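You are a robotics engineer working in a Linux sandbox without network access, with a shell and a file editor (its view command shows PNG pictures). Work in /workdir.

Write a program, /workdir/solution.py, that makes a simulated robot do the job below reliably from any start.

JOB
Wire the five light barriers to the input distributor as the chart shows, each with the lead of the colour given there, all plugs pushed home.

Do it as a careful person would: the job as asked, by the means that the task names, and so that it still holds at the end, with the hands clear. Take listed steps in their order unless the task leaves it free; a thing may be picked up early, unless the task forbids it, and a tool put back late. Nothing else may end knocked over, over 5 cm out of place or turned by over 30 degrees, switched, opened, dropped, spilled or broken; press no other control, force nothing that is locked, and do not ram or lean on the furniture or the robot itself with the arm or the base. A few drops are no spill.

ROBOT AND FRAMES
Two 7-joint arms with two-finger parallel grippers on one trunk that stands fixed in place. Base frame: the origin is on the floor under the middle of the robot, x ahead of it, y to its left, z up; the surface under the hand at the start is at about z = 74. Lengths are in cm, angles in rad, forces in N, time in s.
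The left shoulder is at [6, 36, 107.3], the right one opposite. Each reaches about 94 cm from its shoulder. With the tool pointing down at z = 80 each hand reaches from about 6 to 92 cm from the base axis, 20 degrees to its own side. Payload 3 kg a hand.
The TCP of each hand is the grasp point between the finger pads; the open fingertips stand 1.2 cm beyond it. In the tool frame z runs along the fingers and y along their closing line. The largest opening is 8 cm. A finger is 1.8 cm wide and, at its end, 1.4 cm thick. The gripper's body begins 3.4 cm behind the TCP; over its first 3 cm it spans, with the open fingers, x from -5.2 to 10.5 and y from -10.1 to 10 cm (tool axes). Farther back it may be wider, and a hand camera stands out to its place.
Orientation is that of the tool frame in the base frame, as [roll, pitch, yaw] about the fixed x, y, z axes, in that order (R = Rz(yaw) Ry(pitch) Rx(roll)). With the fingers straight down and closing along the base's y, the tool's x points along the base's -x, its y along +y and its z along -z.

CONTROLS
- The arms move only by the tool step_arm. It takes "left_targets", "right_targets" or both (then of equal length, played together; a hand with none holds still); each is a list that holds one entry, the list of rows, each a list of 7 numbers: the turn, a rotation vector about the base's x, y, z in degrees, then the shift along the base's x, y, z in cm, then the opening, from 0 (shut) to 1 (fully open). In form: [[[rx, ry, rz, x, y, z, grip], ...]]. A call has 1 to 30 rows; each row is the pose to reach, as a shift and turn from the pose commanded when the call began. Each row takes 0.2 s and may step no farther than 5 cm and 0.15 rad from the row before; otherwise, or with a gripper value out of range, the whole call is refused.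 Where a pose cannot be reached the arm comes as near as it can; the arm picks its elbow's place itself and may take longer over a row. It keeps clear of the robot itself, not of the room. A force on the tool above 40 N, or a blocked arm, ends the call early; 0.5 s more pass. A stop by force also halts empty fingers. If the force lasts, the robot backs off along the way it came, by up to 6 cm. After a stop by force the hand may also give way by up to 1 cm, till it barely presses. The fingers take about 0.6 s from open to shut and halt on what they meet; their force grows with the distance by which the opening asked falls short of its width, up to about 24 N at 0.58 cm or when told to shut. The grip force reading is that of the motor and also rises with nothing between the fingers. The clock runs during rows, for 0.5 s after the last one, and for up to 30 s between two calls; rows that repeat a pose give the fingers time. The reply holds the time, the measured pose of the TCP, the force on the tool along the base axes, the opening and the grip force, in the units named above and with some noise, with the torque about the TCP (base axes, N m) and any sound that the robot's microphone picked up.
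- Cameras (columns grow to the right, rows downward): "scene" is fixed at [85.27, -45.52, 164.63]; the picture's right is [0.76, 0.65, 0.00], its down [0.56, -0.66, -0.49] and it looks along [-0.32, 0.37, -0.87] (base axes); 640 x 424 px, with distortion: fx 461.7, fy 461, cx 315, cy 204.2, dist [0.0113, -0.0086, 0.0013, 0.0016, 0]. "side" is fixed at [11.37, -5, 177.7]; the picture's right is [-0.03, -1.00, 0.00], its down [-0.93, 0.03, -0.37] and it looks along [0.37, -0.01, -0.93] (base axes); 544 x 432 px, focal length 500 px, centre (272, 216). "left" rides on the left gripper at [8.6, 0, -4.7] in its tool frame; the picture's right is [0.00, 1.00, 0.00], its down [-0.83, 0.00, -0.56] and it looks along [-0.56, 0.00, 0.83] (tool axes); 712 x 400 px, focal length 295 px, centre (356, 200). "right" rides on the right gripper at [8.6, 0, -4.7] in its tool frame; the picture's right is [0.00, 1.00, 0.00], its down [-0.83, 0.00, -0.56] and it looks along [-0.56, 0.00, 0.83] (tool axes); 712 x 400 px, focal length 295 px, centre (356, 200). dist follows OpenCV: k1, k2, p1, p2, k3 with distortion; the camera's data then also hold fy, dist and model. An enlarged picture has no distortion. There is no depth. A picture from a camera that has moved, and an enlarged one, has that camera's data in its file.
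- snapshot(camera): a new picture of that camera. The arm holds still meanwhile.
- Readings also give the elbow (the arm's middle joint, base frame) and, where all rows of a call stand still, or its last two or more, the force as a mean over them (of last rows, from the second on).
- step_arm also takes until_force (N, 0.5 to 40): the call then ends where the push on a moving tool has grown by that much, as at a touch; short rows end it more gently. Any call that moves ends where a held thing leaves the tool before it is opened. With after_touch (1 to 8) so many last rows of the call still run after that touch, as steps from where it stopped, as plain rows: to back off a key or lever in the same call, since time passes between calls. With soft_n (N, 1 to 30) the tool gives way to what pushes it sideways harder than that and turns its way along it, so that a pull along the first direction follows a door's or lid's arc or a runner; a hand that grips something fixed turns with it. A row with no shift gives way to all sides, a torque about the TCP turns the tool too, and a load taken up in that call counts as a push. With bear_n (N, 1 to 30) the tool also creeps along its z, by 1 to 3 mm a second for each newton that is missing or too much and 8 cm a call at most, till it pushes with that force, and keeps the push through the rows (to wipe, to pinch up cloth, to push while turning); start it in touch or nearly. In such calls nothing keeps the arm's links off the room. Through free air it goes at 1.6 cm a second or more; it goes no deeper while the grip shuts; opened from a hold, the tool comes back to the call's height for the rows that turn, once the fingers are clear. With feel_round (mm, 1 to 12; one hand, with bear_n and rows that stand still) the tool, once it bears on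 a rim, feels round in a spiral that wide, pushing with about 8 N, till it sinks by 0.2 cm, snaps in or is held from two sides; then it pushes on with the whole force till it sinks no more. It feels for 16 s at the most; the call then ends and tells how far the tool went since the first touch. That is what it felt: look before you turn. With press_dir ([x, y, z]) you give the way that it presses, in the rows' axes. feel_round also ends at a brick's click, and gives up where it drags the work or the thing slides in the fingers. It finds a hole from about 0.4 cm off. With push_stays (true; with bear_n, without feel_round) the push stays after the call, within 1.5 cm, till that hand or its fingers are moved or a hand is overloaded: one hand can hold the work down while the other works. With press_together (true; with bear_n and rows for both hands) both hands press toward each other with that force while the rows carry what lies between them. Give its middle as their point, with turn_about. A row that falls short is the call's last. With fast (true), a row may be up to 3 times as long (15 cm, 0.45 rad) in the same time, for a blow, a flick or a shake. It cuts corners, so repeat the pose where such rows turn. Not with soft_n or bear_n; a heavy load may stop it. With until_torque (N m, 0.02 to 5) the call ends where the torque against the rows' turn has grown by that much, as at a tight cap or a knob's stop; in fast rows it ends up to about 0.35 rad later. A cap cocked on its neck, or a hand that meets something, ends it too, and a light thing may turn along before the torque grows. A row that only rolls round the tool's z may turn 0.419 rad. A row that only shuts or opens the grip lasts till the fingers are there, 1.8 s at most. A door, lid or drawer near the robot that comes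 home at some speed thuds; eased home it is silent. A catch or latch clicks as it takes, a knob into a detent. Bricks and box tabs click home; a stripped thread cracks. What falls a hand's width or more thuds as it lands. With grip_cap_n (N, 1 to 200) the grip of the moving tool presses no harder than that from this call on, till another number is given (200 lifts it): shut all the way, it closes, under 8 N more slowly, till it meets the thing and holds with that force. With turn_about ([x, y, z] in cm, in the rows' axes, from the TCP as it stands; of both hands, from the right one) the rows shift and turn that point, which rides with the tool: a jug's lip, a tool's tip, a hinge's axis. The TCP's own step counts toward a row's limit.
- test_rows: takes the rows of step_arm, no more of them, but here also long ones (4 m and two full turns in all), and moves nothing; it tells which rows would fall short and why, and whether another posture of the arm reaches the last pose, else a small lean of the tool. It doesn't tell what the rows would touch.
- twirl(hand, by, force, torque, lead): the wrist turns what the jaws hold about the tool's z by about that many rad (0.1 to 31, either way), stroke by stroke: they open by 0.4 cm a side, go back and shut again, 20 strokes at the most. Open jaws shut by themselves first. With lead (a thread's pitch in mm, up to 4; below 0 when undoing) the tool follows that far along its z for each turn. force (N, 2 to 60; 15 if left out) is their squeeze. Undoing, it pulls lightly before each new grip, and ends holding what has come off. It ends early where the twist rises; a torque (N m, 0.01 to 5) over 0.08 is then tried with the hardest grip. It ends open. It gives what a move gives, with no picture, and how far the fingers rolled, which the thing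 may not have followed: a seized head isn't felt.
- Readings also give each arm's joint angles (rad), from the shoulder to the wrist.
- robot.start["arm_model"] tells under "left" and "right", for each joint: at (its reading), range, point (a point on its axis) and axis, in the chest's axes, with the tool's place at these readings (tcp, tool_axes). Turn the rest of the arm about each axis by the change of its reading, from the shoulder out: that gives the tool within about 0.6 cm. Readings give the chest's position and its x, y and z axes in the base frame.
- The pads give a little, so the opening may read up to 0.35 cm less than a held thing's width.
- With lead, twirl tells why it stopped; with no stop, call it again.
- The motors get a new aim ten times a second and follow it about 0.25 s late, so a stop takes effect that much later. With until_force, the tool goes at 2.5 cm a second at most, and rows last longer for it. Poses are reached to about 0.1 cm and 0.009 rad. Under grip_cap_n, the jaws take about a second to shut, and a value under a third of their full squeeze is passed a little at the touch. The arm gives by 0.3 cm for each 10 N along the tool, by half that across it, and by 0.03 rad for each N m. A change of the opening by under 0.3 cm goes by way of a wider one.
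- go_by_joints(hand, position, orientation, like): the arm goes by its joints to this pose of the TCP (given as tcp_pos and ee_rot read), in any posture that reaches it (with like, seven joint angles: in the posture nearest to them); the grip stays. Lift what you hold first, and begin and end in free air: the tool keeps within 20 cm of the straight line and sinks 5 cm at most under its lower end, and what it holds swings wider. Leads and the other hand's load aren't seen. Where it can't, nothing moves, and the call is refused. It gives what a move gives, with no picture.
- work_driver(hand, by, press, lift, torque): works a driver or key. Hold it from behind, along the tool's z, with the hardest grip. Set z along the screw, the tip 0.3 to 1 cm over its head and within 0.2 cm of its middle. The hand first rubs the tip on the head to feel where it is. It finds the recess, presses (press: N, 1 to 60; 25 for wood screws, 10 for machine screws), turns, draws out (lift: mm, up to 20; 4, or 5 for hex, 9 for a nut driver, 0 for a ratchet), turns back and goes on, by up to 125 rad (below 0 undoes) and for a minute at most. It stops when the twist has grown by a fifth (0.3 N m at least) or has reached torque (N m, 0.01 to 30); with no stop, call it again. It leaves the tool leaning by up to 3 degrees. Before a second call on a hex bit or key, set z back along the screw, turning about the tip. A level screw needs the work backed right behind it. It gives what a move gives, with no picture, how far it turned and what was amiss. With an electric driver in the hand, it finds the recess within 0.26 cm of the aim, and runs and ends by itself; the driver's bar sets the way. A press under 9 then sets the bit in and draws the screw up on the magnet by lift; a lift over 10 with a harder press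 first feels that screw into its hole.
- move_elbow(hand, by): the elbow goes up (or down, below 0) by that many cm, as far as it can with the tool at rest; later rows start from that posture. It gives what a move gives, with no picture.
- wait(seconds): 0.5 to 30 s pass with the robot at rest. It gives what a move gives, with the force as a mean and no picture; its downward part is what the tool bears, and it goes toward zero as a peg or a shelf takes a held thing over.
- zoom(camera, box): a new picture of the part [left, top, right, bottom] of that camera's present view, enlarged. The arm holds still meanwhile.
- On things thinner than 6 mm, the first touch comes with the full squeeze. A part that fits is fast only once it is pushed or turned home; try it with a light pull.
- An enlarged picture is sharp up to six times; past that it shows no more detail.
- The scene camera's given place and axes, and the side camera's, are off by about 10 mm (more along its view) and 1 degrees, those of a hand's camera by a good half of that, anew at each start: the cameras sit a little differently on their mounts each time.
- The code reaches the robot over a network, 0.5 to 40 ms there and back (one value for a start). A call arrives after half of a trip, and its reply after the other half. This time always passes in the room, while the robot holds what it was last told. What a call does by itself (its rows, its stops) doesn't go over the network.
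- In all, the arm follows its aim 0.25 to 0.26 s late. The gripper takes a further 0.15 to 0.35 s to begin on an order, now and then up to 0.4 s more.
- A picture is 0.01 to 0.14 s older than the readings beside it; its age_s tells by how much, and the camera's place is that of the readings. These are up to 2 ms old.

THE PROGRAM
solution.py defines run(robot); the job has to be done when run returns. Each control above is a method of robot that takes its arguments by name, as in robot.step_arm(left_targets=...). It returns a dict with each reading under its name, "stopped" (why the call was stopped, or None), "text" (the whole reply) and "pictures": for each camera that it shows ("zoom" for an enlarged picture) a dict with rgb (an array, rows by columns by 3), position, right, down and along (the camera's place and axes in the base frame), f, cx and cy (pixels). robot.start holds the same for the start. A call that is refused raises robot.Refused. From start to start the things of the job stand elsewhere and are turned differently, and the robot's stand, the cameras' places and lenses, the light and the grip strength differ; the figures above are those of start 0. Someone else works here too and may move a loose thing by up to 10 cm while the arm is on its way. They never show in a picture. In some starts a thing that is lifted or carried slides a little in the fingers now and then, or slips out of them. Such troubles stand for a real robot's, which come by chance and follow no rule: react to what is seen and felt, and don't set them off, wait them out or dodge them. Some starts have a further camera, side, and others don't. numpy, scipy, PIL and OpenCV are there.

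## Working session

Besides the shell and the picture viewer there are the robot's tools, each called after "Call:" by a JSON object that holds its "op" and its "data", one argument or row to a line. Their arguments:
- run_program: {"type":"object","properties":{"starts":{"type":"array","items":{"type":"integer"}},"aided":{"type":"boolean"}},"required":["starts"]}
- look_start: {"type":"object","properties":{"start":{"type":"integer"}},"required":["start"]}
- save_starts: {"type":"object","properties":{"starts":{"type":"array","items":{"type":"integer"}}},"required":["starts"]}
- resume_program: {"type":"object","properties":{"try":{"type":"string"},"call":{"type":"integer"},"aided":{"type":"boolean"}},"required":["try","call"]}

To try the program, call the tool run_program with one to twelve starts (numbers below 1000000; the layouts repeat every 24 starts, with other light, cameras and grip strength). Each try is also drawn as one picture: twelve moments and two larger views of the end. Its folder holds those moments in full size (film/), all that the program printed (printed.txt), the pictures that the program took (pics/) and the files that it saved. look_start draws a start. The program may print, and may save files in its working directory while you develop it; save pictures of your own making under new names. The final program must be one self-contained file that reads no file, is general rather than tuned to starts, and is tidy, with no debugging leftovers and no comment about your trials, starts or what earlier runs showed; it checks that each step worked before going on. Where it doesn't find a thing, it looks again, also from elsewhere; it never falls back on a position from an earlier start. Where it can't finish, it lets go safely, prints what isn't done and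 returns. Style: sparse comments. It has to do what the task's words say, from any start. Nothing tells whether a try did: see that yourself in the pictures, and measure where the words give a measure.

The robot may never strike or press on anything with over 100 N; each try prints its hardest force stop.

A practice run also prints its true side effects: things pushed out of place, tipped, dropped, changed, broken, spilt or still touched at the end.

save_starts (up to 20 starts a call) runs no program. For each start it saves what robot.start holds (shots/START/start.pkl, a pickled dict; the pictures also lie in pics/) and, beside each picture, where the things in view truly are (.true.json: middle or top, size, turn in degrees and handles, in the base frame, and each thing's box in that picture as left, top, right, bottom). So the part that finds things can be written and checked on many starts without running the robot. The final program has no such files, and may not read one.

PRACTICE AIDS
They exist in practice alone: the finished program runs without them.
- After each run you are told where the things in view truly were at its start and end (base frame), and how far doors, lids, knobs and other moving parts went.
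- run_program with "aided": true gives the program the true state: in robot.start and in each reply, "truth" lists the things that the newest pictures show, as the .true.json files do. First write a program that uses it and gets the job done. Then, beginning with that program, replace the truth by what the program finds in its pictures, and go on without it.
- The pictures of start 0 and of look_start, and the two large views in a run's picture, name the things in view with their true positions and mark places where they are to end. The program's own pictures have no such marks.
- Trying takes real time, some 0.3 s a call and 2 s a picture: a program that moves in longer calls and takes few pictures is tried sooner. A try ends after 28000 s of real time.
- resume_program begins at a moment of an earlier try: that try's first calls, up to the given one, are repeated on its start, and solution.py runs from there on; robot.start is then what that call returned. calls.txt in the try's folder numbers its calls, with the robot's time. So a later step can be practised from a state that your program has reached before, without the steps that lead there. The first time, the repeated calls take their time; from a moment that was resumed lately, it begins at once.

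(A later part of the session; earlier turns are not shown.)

Call:
{"op": "run_program", "data": {
  "starts": [0,1,2,3,4,5,6,7,8,9,10,11],
  "aided": true
}}

```text
start 0: the program ran to its end; ended at 23 s after 32 calls; force stops 0; side effects: none; picture: runs/010_start0/film.png
truly, at the start (base frame, cm): yellow lead middle [49.6, -2.3, 74.4]; yellow plug middle [49.5, 24.9, 74.7], turned 3.0 degrees; yellow plug middle [48.2, -29.6, 74.7], turned -178.0 degrees; green lead middle [60.8, -14.4, 74.3]; green plug middle [59.2, 13.2, 74.7], turned -3.0 degrees; green plug middle [63.3, -41.9, 74.7], turned -178.0 degrees; blue lead middle [40.1, -14.9, 74.3]; blue plug middle [39.7, 12.7, 74.7], turned 0.0 degrees; blue plug middle [40.2, -42.6, 74.7], turned -180.0 degrees; red lead middle [62.6, 4.7, 74.3]; red plug middle [62.8, 32.4, 74.7], turned 179.0 degrees; red plug middle [62.5, -22.9, 74.7], turned -3.0 degrees; black lead middle [50.2, -8.4, 74.3]; black plug middle [45.5, 18.7, 74.7], turned 9.0 degrees; black plug middle [53.8, -35.8, 74.7], turned -171.0 degrees; wiring chart middle [86.1, -2.7, 87.3], turned -91.0 degrees
truly, at the end (base frame, cm): yellow lead middle [49.6, -2.3, 74.4]; yellow plug middle [49.5, 24.9, 74.7], turned 3.0 degrees; yellow plug middle [48.2, -29.6, 74.7], turned -178.0 degrees; green lead middle [60.8, -14.4, 74.3]; green plug middle [59.2, 13.2, 74.7], turned -3.0 degrees; green plug middle [63.3, -41.9, 74.7], turned -178.0 degrees; blue lead middle [40.1, -14.9, 74.3]; blue plug middle [39.7, 12.7, 74.7], turned 0.0 degrees; blue plug middle [40.2, -42.6, 74.7], turned -180.0 degrees; red lead middle [62.6, 4.7, 74.3]; red plug middle [62.8, 32.4, 74.7], turned 179.0 degrees; red plug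 middle [62.5, -22.9, 74.7], turned -3.0 degrees; black lead middle [50.2, -8.4, 74.3]; black plug middle [45.5, 18.7, 74.7], turned 9.0 degrees; black plug middle [53.8, -35.8, 74.7], turned -171.0 degrees
60 0.053 [(array([64.91,  9.06, 78.17]), 0.03, 4.994), (array([ 65.13, -18.37,  78.09]), -0.0, 4.18)] 21.9

start 1: the program ran to its end; ended at 22 s after 32 calls; force stops 0; side effects: none; picture: runs/010_start1/film.png
truly, at the start (base frame, cm): yellow lead middle [67.9, -13.0, 74.4]; yellow plug middle [62.3, 14.0, 74.7], turned 6.0 degrees; yellow plug middle [73.4, -40.1, 74.7], turned -169.0 degrees; green lead middle [72.7, 2.6, 74.3]; green plug middle [73.0, 30.3, 74.7], turned -1.0 degrees; green plug middle [72.1, -25.0, 74.7], turned 179.0 degrees; blue lead middle [54.0, -10.4, 74.3]; blue plug middle [53.8, 17.2, 74.7], turned 0.0 degrees; blue plug middle [53.8, -38.1, 74.7], turned -180.0 degrees; red lead middle [67.9, -14.9, 74.3]; red plug middle [68.8, 12.3, 74.7], turned 7.0 degrees; red plug middle [66.7, -42.2, 74.7], turned 179.0 degrees; black lead middle [59.5, -4.1, 74.3]; black plug middle [57.8, 23.5, 74.7], turned 3.0 degrees; black plug middle [60.9, -31.7, 74.7], turned -177.0 degrees
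truly, at the end (base frame, cm): yellow lead middle [67.9, -13.0, 74.4]; yellow plug middle [62.3, 14.0, 74.7], turned 6.0 degrees; yellow plug middle [73.4, -40.1, 74.7], turned -169.0 degrees; green lead middle [72.7, 2.6, 74.3]; green plug middle [73.0, 30.3, 74.7], turned -1.0 degrees; green plug middle [72.1, -25.0, 74.7], turned 179.0 degrees; blue lead middle [54.0, -10.4, 74.3]; blue plug middle [53.8, 17.2, 74.7], turned 0.0 degrees; blue plug middle [53.8, -38.1, 74.7], turned -180.0 degrees; red lead middle [67.9, -14.9, 74.3]; red plug middle [68.8, 12.3, 74.7], turned 7.0 degrees; red plug middle [66.7, -42.2, 74.7], turned 179.0 degrees; black lead middle [59.5, -4.1, 74.3]; black plug middle [57.8, 23.5, 74.7], turned 3.0 degrees; black plug middle [60.9, -31.7, 74.7], turned -177.0 degrees
60 0.083 [(array([80.04,  8.96, 78.14]), -0.0, 4.995), (array([ 79.89, -18.47,  78.16]), -0.3, 4.201)] 21.4

start 2: the program ran to its end; ended at 22 s after 32 calls; force stops 0; side effects: none; picture: runs/010_start2/film.png
truly, at the start (base frame, cm): yellow lead middle [57.7, 8.1, 74.3]; yellow plug middle [58.4, 35.6, 74.7], turned 0.0 degrees; yellow plug middle [58.0, -19.5, 74.7], turned -179.0 degrees; green lead middle [69.9, 6.5, 74.3]; green plug middle [69.6, 34.2, 74.7], turned 0.0 degrees; green plug middle [69.8, -21.1, 74.7], turned -180.0 degrees; blue lead middle [50.4, -9.8, 74.3]; blue plug middle [48.6, 17.8, 74.7], turned 3.0 degrees; blue plug middle [51.9, -37.4, 74.7], turned -177.0 degrees; red lead middle [61.3, -13.0, 74.3]; red plug middle [62.1, 14.2, 74.7], turned 3.0 degrees; red plug middle [59.4, -40.3, 74.7], turned -179.0 degrees; black lead middle [59.5, -0.5, 74.5]; black plug middle [53.3, 26.2, 74.7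], turned 2.0 degrees; black plug middle [64.9, -27.2, 74.7], turned 176.0 degrees
truly, at the end (base frame, cm): yellow lead middle [57.7, 8.1, 74.3]; yellow plug middle [58.4, 35.6, 74.7], turned 0.0 degrees; yellow plug middle [58.0, -19.5, 74.7], turned -179.0 degrees; green lead middle [69.9, 6.5, 74.3]; green plug middle [69.6, 34.2, 74.7], turned 0.0 degrees; green plug middle [69.8, -21.1, 74.7], turned -180.0 degrees; blue lead middle [50.4, -9.8, 74.3]; blue plug middle [48.6, 17.8, 74.7], turned 3.0 degrees; blue plug middle [51.9, -37.4, 74.7], turned -177.0 degrees; red lead middle [61.3, -13.0, 74.3]; red plug middle [62.1, 14.2, 74.7], turned 3.0 degrees; red plug middle [59.4, -40.3, 74.7], turned -179.0 degrees; black lead middle [59.5, -0.5, 74.5]; black plug middle [53.3, 26.2, 74.7], turned 2.0 degrees; black plug middle [64.9, -27.2, 74.7], turned 176.0 degrees
60 0.065 [(array([74.99, 14.09, 78.17]), -0.14, 4.958), (array([ 75.05, -13.51,  78.07]), -0.23, 4.189)] 20.9

start 3: the program ran to its end; ended at 22 s after 32 calls; force stops 0; side effects: none; picture: runs/010_start3/film.png
truly, at the start (base frame, cm): yellow lead middle [59.3, 0.9, 74.3]; yellow plug middle [59.4, 28.5, 74.7], turned -1.0 degrees; yellow plug middle [58.7, -26.8, 74.7], turned 179.0 degrees; green lead middle [70.4, -8.6, 74.4]; green plug middle [64.1, 18.2, 74.7], turned 12.0 degrees; green plug middle [70.5, -35.6, 74.7], turned 164.0 degrees; blue lead middle [54.2, -10.8, 74.4]; blue plug middle [51.5, 16.4, 74.7], turned 5.0 degrees; blue plug middle [54.8, -38.3, 74.7], turned -177.0 degrees; red lead middle [67.4, 1.1, 74.3]; red plug middle [70.0, 26.8, 74.7], turned 19.0 degrees; red plug middle [60.3, -24.9, 74.7], turned 175.0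 degrees; black lead middle [53.1, -1.3, 74.3]; black plug middle [52.4, 26.3, 74.7], turned 6.0 degrees; black plug middle [53.2, -29.0, 74.7], turned -179.0 degrees
truly, at the end (base frame, cm): yellow lead middle [59.3, 0.9, 74.3]; yellow plug middle [59.4, 28.5, 74.7], turned -1.0 degrees; yellow plug middle [58.7, -26.8, 74.7], turned 179.0 degrees; green lead middle [70.4, -8.6, 74.4]; green plug middle [64.1, 18.2, 74.7], turned 12.0 degrees; green plug middle [70.5, -35.6, 74.7], turned 164.0 degrees; blue lead middle [54.2, -10.8, 74.4]; blue plug middle [51.5, 16.4, 74.7], turned 5.0 degrees; blue plug middle [54.8, -38.3, 74.7], turned -177.0 degrees; red lead middle [67.4, 1.1, 74.3]; red plug middle [70.0, 26.8, 74.7], turned 19.0 degrees; red plug middle [60.3, -24.9, 74.7], turned 175.0 degrees; black lead middle [53.1, -1.3, 74.3]; black plug middle [52.4, 26.3, 74.7], turned 6.0 degrees; black plug middle [53.2, -29.0, 74.7], turned -179.0 degrees
60 0.064 [(array([74.97, 13.91, 78.15]), -0.17, 4.991), (array([ 75.01, -13.26,  78.11]), -0.12, 4.197)] 21.2

start 4: the program ran to its end; ended at 22 s after 32 calls; force stops 0; side effects: none; picture: runs/010_start4/film.png
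truly, at the start (base frame, cm): yellow lead middle [68.6, 7.7, 74.4]; yellow plug middle [64.1, 35.0, 74.7], turned 6.0 degrees; yellow plug middle [73.8, -19.5, 74.7], turned -172.0 degrees; green lead middle [71.6, -3.3, 74.3]; green plug middle [74.2, 24.2, 74.7], turned -9.0 degrees; green plug middle [68.5, -30.9, 74.7], turned 171.0 degrees; blue lead middle [53.5, 6.9, 74.5]; blue plug middle [57.8, 34.2, 74.7], turned 173.0 degrees; blue plug middle [50.2, -20.3, 74.7], turned -6.0 degrees; red lead middle [60.4, -9.4, 74.3]; red plug middle [61.5, 18.2, 74.7], turned -2.0 degrees; red plug middle [59.1, -37.0, 74.7], turned 178.0 degrees; black lead middle [52.0, -12.9, 74.3]; black plug middle [53.3, 14.6, 74.7], turned -8.0 degrees; black plug middle [50.2, -40.5, 74.7], turned 177.0 degrees
truly, at the end (base frame, cm): yellow lead middle [68.6, 7.7, 74.4]; yellow plug middle [64.1, 35.0, 74.7], turned 6.0 degrees; yellow plug middle [73.8, -19.5, 74.7], turned -172.0 degrees; green lead middle [71.6, -3.3, 74.3]; green plug middle [74.2, 24.2, 74.7], turned -9.0 degrees; green plug middle [68.5, -30.9, 74.7], turned 171.0 degrees; blue lead middle [53.5, 6.9, 74.5]; blue plug middle [57.8, 34.2, 74.7], turned 173.0 degrees; blue plug middle [50.2, -20.3, 74.7], turned -6.0 degrees; red lead middle [60.4, -9.4, 74.3]; red plug middle [61.5, 18.2, 74.7], turned -2.0 degrees; red plug middle [59.1, -37.0, 74.7], turned 178.0 degrees; black lead middle [52.0, -12.9, 74.3]; black plug middle [53.3, 14.6, 74.7], turned -8.0 degrees; black plug middle [50.2, -40.5, 74.7], turned 177.0 degrees
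60 0.085 [(array([74.98,  9.05, 78.14]), -0.09, 5.005), (array([ 75.08, -18.45,  78.07]), -0.09, 4.198)] 20.9

start 5: the program ran to its end; ended at 22 s after 32 calls; force stops 0; side effects: none; picture: runs/010_start5/film.png
truly, at the start (base frame, cm): yellow lead middle [64.4, -9.8, 74.3]; yellow plug middle [65.4, 17.8, 74.7], turned -9.0 degrees; yellow plug middle [65.1, -37.4, 74.7], turned 179.0 degrees; green lead middle [67.6, 4.9, 74.3]; green plug middle [69.5, 32.4, 74.7], turned -8.0 degrees; green plug middle [66.2, -22.5, 74.7], turned -175.0 degrees; blue lead middle [49.9, -3.7, 74.3]; blue plug middle [50.6, 23.9, 74.7], turned -2.0 degrees; blue plug middle [48.8, -31.3, 74.7], turned 178.0 degrees; red lead middle [69.4, -1.6, 74.4]; red plug middle [63.2, 25.0, 74.7], turned 5.0 degrees; red plug middle [69.6, -27.6, 74.7], turned 152.0 degrees; black lead middle [58.1, 8.1, 74.3]; black plug middle [60.8, 35.6, 74.7], turned -6.0 degrees; black plug middle [55.1, -19.4, 74.7], turned 174.0 degrees
truly, at the end (base frame, cm): yellow lead middle [64.4, -9.8, 74.3]; yellow plug middle [65.4, 17.8, 74.7], turned -9.0 degrees; yellow plug middle [65.1, -37.4, 74.7], turned 179.0 degrees; green lead middle [67.6, 4.9, 74.3]; green plug middle [69.5, 32.4, 74.7], turned -8.0 degrees; green plug middle [66.2, -22.5, 74.7], turned -175.0 degrees; blue lead middle [49.9, -3.7, 74.3]; blue plug middle [50.6, 23.9, 74.7], turned -2.0 degrees; blue plug middle [48.8, -31.3, 74.7], turned 178.0 degrees; red lead middle [69.4, -1.6, 74.4]; red plug middle [63.2, 25.0, 74.7], turned 5.0 degrees; red plug middle [69.6, -27.6, 74.7], turned 152.0 degrees; black lead middle [58.1, 8.1, 74.3]; black plug middle [60.8, 35.6, 74.7],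 turned -6.0 degrees; black plug middle [55.1, -19.4, 74.7], turned 174.0 degrees
60 0.086 [(array([75.  , 14.01, 78.21]), 0.17, 4.989), (array([ 74.92, -13.3 ,  78.12]), -0.14, 4.225)] 20.7

start 6: the program ran to its end; ended at 22 s after 32 calls; force stops 0; side effects: none; picture: runs/010_start6/film.png
truly, at the start (base frame, cm): yellow lead middle [56.2, 5.2, 74.3]; yellow plug middle [51.5, 32.4, 74.7], turned 9.0 degrees; yellow plug middle [60.4, -22.1, 74.7], turned -176.0 degrees; green lead middle [56.5, -15.6, 74.4]; green plug middle [58.5, 11.6, 74.7], turned 0.0 degrees; green plug middle [56.1, -43.0, 74.7], turned 177.0 degrees; blue lead middle [41.7, 4.8, 74.4]; blue plug middle [44.8, 32.2, 74.7], turned -7.0 degrees; blue plug middle [38.3, -22.6, 74.7], turned 173.0 degrees; red lead middle [50.6, -3.6, 74.3]; red plug middle [50.3, 24.0, 74.7], turned 0.0 degrees; red plug middle [50.6, -31.3, 74.7], turned -180.0 degrees; black lead middle [41.5, -1.4, 74.3]; black plug middle [38.2, 26.1, 74.7], turned 7.0 degrees; black plug middle [44.5, -28.9, 74.7], turned -173.0 degrees; wiring chart middle [84.5, -6.6, 87.3], turned -90.0 degrees
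truly, at the end (base frame, cm): yellow lead middle [56.2, 5.2, 74.3]; yellow plug middle [51.5, 32.4, 74.7], turned 9.0 degrees; yellow plug middle [60.4, -22.1, 74.7], turned -176.0 degrees; green lead middle [56.5, -15.6, 74.4]; green plug middle [58.5, 11.6, 74.7], turned 0.0 degrees; green plug middle [56.1, -43.0, 74.7], turned 177.0 degrees; blue lead middle [41.7, 4.8, 74.4]; blue plug middle [44.8, 32.2, 74.7], turned -7.0 degrees; blue plug middle [38.3, -22.6, 74.7], turned 173.0 degrees; red lead middle [50.6, -3.6, 74.3]; red plug middle [50.3, 24.0, 74.7], turned 0.0 degrees; red plug middle [50.6, -31.3, 74.7], turned -180.0 degrees; black lead middle [41.5, -1.4, 74.3]; black plug middle [38.2, 26.1, 74.7], turned 7.0 degrees; black plug middle [44.5, -28.9, 74.7], turned -173.0 degrees
60 0.072 [(array([64.91,  8.95, 78.16]), 0.04, 4.995), (array([ 65.06, -18.31,  78.07]), 0.09, 4.208)] 21.1

start 7: the program ran to its end; ended at 23 s after 32 calls; force stops 0; side effects: none; picture: runs/010_start7/film.png
truly, at the start (base frame, cm): yellow lead middle [57.3, 6.8, 74.3]; yellow plug middle [58.2, 34.4, 74.7], turned -2.0 degrees; yellow plug middle [56.5, -20.8, 74.7], turned -180.0 degrees; green lead middle [64.2, -4.3, 74.4]; green plug middle [70.5, 22.6, 74.7], turned -20.0 degrees; green plug middle [57.5, -31.1, 74.7], turned 162.0 degrees; blue lead middle [56.0, 5.9, 74.4]; blue plug middle [50.3, 32.9, 74.7], turned -169.0 degrees; blue plug middle [64.1, -20.3, 74.7], turned 24.0 degrees; red lead middle [69.5, -12.0, 74.3]; red plug middle [73.4, 15.3, 74.7], turned 165.0 degrees; red plug middle [68.0, -39.7, 74.7], turned -3.0 degrees; black lead middle [54.6, -7.0, 74.3]; black plug middle [56.3, 20.5, 74.7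], turned -12.0 degrees; black plug middle [54.9, -34.7, 74.7], turned -179.0 degrees
truly, at the end (base frame, cm): yellow lead middle [57.3, 6.8, 74.3]; yellow plug middle [58.2, 34.4, 74.7], turned -2.0 degrees; yellow plug middle [56.5, -20.8, 74.7], turned -180.0 degrees; green lead middle [64.2, -4.3, 74.4]; green plug middle [70.5, 22.6, 74.7], turned -20.0 degrees; green plug middle [57.5, -31.1, 74.7], turned 162.0 degrees; blue lead middle [56.0, 5.9, 74.4]; blue plug middle [50.3, 32.9, 74.7], turned -169.0 degrees; blue plug middle [64.1, -20.3, 74.7], turned 24.0 degrees; red lead middle [69.5, -12.0, 74.3]; red plug middle [73.4, 15.3, 74.7], turned 165.0 degrees; red plug middle [68.0, -39.7, 74.7], turned -3.0 degrees; black lead middle [54.6, -7.0, 74.3]; black plug middle [56.3, 20.5, 74.7], turned -12.0 degrees; black plug middle [54.9, -34.7, 74.7], turned -179.0 degrees
60 0.068 [(array([74.89, 14.04, 78.14]), 0.27, 4.989), (array([ 75.12, -13.38,  78.09]), 0.03, 4.199)] 21.9

start 8: the program ran to its end; ended at 24 s after 32 calls; force stops 0; side effects: none; picture: runs/010_start8/film.png
truly, at the start (base frame, cm): yellow lead middle [58.9, 6.8, 74.3]; yellow plug middle [57.4, 34.4, 74.7], turned 3.0 degrees; yellow plug middle [60.0, -20.8, 74.7], turned -177.0 degrees; green lead middle [71.6, -4.1, 74.3]; green plug middle [74.2, 23.4, 74.7], turned -6.0 degrees; green plug middle [71.3, -31.7, 74.7], turned -175.0 degrees; blue lead middle [54.9, 9.1, 74.3]; blue plug middle [53.6, 36.7, 74.7], turned 2.0 degrees; blue plug middle [55.8, -18.5, 74.7], turned -178.0 degrees; red lead middle [70.3, 8.4, 74.4]; red plug middle [68.7, 36.0, 74.7], turned -176.0 degrees; red plug middle [72.8, -19.0, 74.7], turned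 3.0 degrees; black lead middle [64.8, -1.1, 74.3]; black plug middle [63.6, 26.5, 74.7], turned 2.0 degrees; black plug middle [65.8, -28.8, 74.7], turned -178.0 degrees
truly, at the end (base frame, cm): yellow lead middle [58.9, 6.8, 74.3]; yellow plug middle [57.4, 34.4, 74.7], turned 3.0 degrees; yellow plug middle [60.0, -20.8, 74.7], turned -177.0 degrees; green lead middle [71.6, -4.1, 74.3]; green plug middle [74.2, 23.4, 74.7], turned -6.0 degrees; green plug middle [71.3, -31.7, 74.7], turned -175.0 degrees; blue lead middle [54.9, 9.1, 74.3]; blue plug middle [53.6, 36.7, 74.7], turned 2.0 degrees; blue plug middle [55.8, -18.5, 74.7], turned -178.0 degrees; red lead middle [70.3, 8.4, 74.4]; red plug middle [68.7, 36.0, 74.7], turned -176.0 degrees; red plug middle [72.8, -19.0, 74.7], turned 3.0 degrees; black lead middle [64.8, -1.1, 74.3]; black plug middle [63.6, 26.5, 74.7], turned 2.0 degrees; black plug middle [65.8, -28.8, 74.7], turned -178.0 degrees
60 0.062 [(array([74.97, 14.06, 78.18]), -0.13, 4.972), (array([ 75.08, -13.56,  78.1 ]), -0.07, 4.204)] 23.1

start 9: the program ran to its end; ended at 22 s after 32 calls; force stops 0; side effects: none; picture: runs/010_start9/film.png
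truly, at the start (base frame, cm): yellow lead middle [54.5, -19.0, 74.3]; yellow plug middle [53.8, 8.6, 74.7], turned 175.0 degrees; yellow plug middle [54.9, -46.7, 74.7], turned -4.0 degrees; green lead middle [65.0, -20.9, 74.3]; green plug middle [64.0, 6.7, 74.7], turned 2.0 degrees; green plug middle [65.7, -48.6, 74.7], turned -178.0 degrees; blue lead middle [48.1, -10.4, 74.3]; blue plug middle [43.9, 16.9, 74.7], turned 12.0 degrees; blue plug middle [48.7, -38.0, 74.7], turned 173.0 degrees; red lead middle [54.9, -22.4, 74.4]; red plug middle [60.0, 4.6, 74.7], turned -12.0 degrees; red plug middle [47.9, -49.1, 74.7], turned 167.0 degrees; black lead middle [52.0, -10.7, 74.5]; black plug middle [56.8, 16.2, 74.7], turned -9.0 degrees; black plug middle [46.9, -37.6, 74.7], turned 176.0 degrees
truly, at the end (base frame, cm): yellow lead middle [54.5, -19.0, 74.3]; yellow plug middle [53.8, 8.6, 74.7], turned 175.0 degrees; yellow plug middle [54.9, -46.7, 74.7], turned -4.0 degrees; green lead middle [65.0, -20.9, 74.3]; green plug middle [64.0, 6.7, 74.7], turned 2.0 degrees; green plug middle [65.7, -48.6, 74.7], turned -178.0 degrees; blue lead middle [48.1, -10.4, 74.3]; blue plug middle [43.9, 16.9, 74.7], turned 12.0 degrees; blue plug middle [48.7, -38.0, 74.7], turned 173.0 degrees; red lead middle [54.9, -22.4, 74.4]; red plug middle [60.0, 4.6, 74.7], turned -12.0 degrees; red plug middle [47.9, -49.1, 74.7], turned 167.0 degrees; black lead middle [52.0, -10.7, 74.5]; black plug middle [56.8, 16.2, 74.7], turned -9.0 degrees; black plug middle [46.9, -37.6, 74.7], turned 176.0 degrees
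60 0.087 [(array([69.99,  3.97, 78.21]), 0.09, 4.997), (array([ 70.04, -23.27,  78.07]), 0.2, 4.197)] 20.7

start 10: the program ran to its end; ended at 23 s after 32 calls; force stops 0; side effects: none; picture: runs/010_start10/film.png
truly, at the start (base frame, cm): yellow lead middle [58.6, -3.7, 74.3]; yellow plug middle [58.3, 24.0, 74.7], turned 0.0 degrees; yellow plug middle [58.6, -31.3, 74.7], turned -180.0 degrees; green lead middle [65.4, -11.1, 74.3]; green plug middle [65.2, 16.6, 74.7], turned 0.0 degrees; green plug middle [65.1, -38.7, 74.7], turned 178.0 degrees; blue lead middle [53.4, 8.7, 74.4]; blue plug middle [55.1, 36.2, 74.7], turned -4.0 degrees; blue plug middle [51.0, -18.8, 74.7], turned 176.0 degrees; red lead middle [68.0, 0.0, 74.3]; red plug middle [70.9, 27.5, 74.7], turned -6.0 degrees; red plug middle [61.9, -26.8, 74.7], turned 158.0 degrees; black lead middle [53.4, -0.1, 74.3]; black plug middle [51.3, 27.4, 74.7], turned 4.0 degrees; black plug middle [55.1, -27.7, 74.7], turned -176.0 degrees
truly, at the end (base frame, cm): yellow lead middle [58.6, -3.7, 74.3]; yellow plug middle [58.3, 24.0, 74.7], turned 0.0 degrees; yellow plug middle [58.6, -31.3, 74.7], turned -180.0 degrees; green lead middle [65.4, -11.1, 74.3]; green plug middle [65.2, 16.6, 74.7], turned 0.0 degrees; green plug middle [65.1, -38.7, 74.7], turned 178.0 degrees; blue lead middle [53.4, 8.7, 74.4]; blue plug middle [55.1, 36.2, 74.7], turned -4.0 degrees; blue plug middle [51.0, -18.8, 74.7], turned 176.0 degrees; red lead middle [68.0, 0.0, 74.3]; red plug middle [70.9, 27.5, 74.7], turned -6.0 degrees; red plug middle [61.9, -26.8, 74.7], turned 158.0 degrees; black lead middle [53.4, -0.1, 74.3]; black plug middle [51.3, 27.4, 74.7],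 turned 4.0 degrees; black plug middle [55.1, -27.7, 74.7], turned -176.0 degrees
60 0.127 [(array([75.14, 14.07, 78.14]), -0.11, 4.973), (array([ 74.8 , -13.37,  78.06]), -0.15, 4.215)] 22.2

start 11: the program ran to its end; ended at 23 s after 32 calls; force stops 0; side effects: none; picture: runs/010_start11/film.png
truly, at the start (base frame, cm): yellow lead middle [61.9, 4.7, 74.3]; yellow plug middle [65.0, 32.2, 74.7], turned -7.0 degrees; yellow plug middle [58.5, -22.7, 74.7], turned 173.0 degrees; green lead middle [71.4, -7.9, 74.3]; green plug middle [70.7, 19.7, 74.7], turned 1.0 degrees; green plug middle [71.8, -35.6, 74.7], turned -179.0 degrees; blue lead middle [49.8, -3.4, 74.3]; blue plug middle [50.0, 24.2, 74.7], turned -1.0 degrees; blue plug middle [49.3, -31.1, 74.7], turned 179.0 degrees; red lead middle [66.2, -15.8, 74.3]; red plug middle [65.2, 11.8, 74.7], turned 2.0 degrees; red plug middle [66.8, -43.5, 74.7], turned -178.0 degrees; black lead middle [56.2, -16.5, 74.3]; black plug middle [54.5, 11.1, 74.7], turned 3.0 degrees; black plug middle [57.5, -44.1, 74.7], turned -177.0 degrees
truly, at the end (base frame, cm): yellow lead middle [61.9, 4.7, 74.3]; yellow plug middle [65.0, 32.2, 74.7], turned -7.0 degrees; yellow plug middle [58.5, -22.7, 74.7], turned 173.0 degrees; green lead middle [71.4, -7.9, 74.3]; green plug middle [70.7, 19.7, 74.7], turned 1.0 degrees; green plug middle [71.8, -35.6, 74.7], turned -179.0 degrees; blue lead middle [49.8, -3.4, 74.3]; blue plug middle [50.0, 24.2, 74.7], turned -1.0 degrees; blue plug middle [49.3, -31.1, 74.7], turned 179.0 degrees; red lead middle [66.2, -15.8, 74.3]; red plug middle [65.2, 11.8, 74.7], turned 2.0 degrees; red plug middle [66.8, -43.5, 74.7], turned -178.0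 degrees; black lead middle [56.2, -16.5, 74.3]; black plug middle [54.5, 11.1, 74.7], turned 3.0 degrees; black plug middle [57.5, -44.1, 74.7], turned -177.0 degrees
60 0.095 [(array([74.94,  8.95, 78.15]), -0.14, 4.996), (array([ 75.1 , -18.25,  78.06]), 0.16, 4.191)] 21.8
```

```bash
cd /workdir; ls -ld --time-style=full-iso runs/01*/data.pkl; cat runs/01*/printed.txt
```

```text
-rw-r--r-- 1 agent agent 8553392 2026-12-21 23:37:42.060312968 +0000 runs/010_start0/data.pkl
-rw-r--r-- 1 agent agent 8553248 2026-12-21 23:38:53.784315865 +0000 runs/010_start1/data.pkl
-rw-r--r-- 1 agent agent 8553248 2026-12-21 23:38:19.840314494 +0000 runs/010_start10/data.pkl
-rw-r--r-- 1 agent agent 8553248 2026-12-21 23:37:40.436312902 +0000 runs/010_start11/data.pkl
-rw-r--r-- 1 agent agent 8553248 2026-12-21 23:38:58.572316059 +0000 runs/010_start2/data.pkl
-rw-r--r-- 1 agent agent 8553248 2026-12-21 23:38:14.720314287 +0000 runs/010_start3/data.pkl
-rw-r--r-- 1 agent agent 8553248 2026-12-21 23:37:38.228312813 +0000 runs/010_start4/data.pkl
-rw-r--r-- 1 agent agent 8553248 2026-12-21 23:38:48.628315657 +0000 runs/010_start5/data.pkl
-rw-r--r-- 1 agent agent 8553392 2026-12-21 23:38:20.668314527 +0000 runs/010_start6/data.pkl
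-rw-r--r-- 1 agent agent 8553248 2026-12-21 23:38:25.764314733 +0000 runs/010_start7/data.pkl
-rw-r--r-- 1 agent agent 8553248 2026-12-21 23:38:59.932316114 +0000 runs/010_start8/data.pkl
-rw-r--r-- 1 agent agent 8553248 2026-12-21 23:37:38.308312816 +0000 runs/010_start9/data.pkl
60 0.053 [(array([64.91,  9.06, 78.17]), 0.03, 4.994), (array([ 65.13, -18.37,  78.09]), -0.0, 4.18)] 21.9
60 0.083 [(array([80.04,  8.96, 78.14]), -0.0, 4.995), (array([ 79.89, -18.47,  78.16]), -0.3, 4.201)] 21.4
60 0.127 [(array([75.14, 14.07, 78.14]), -0.11, 4.973), (array([ 74.8 , -13.37,  78.06]), -0.15, 4.215)] 22.2
60 0.095 [(array([74.94,  8.95, 78.15]), -0.14, 4.996), (array([ 75.1 , -18.25,  78.06]), 0.16, 4.191)] 21.8
60 0.065 [(array([74.99, 14.09, 78.17]), -0.14, 4.958), (array([ 75.05, -13.51,  78.07]), -0.23, 4.189)] 20.9
60 0.064 [(array([74.97, 13.91, 78.15]), -0.17, 4.991), (array([ 75.01, -13.26,  78.11]), -0.12, 4.197)] 21.2
60 0.085 [(array([74.98,  9.05, 78.14]), -0.09, 5.005), (array([ 75.08, -18.45,  78.07]), -0.09, 4.198)] 20.9
60 0.086 [(array([75.  , 14.01, 78.21]), 0.17, 4.989), (array([ 74.92, -13.3 ,  78.12]), -0.14, 4.225)] 20.7
60 0.072 [(array([64.91,  8.95, 78.16]), 0.04, 4.995), (array([ 65.06, -18.31,  78.07]), 0.09, 4.208)] 21.1
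60 0.068 [(array([74.89, 14.04, 78.14]), 0.27, 4.989), (array([ 75.12, -13.38,  78.09]), 0.03, 4.199)] 21.9
60 0.062 [(array([74.97, 14.06, 78.18]), -0.13, 4.972), (array([ 75.08, -13.56,  78.1 ]), -0.07, 4.204)] 23.1
60 0.087 [(array([69.99,  3.97, 78.21]), 0.09, 4.997), (array([ 70.04, -23.27,  78.07]), 0.2, 4.197)] 20.7
```

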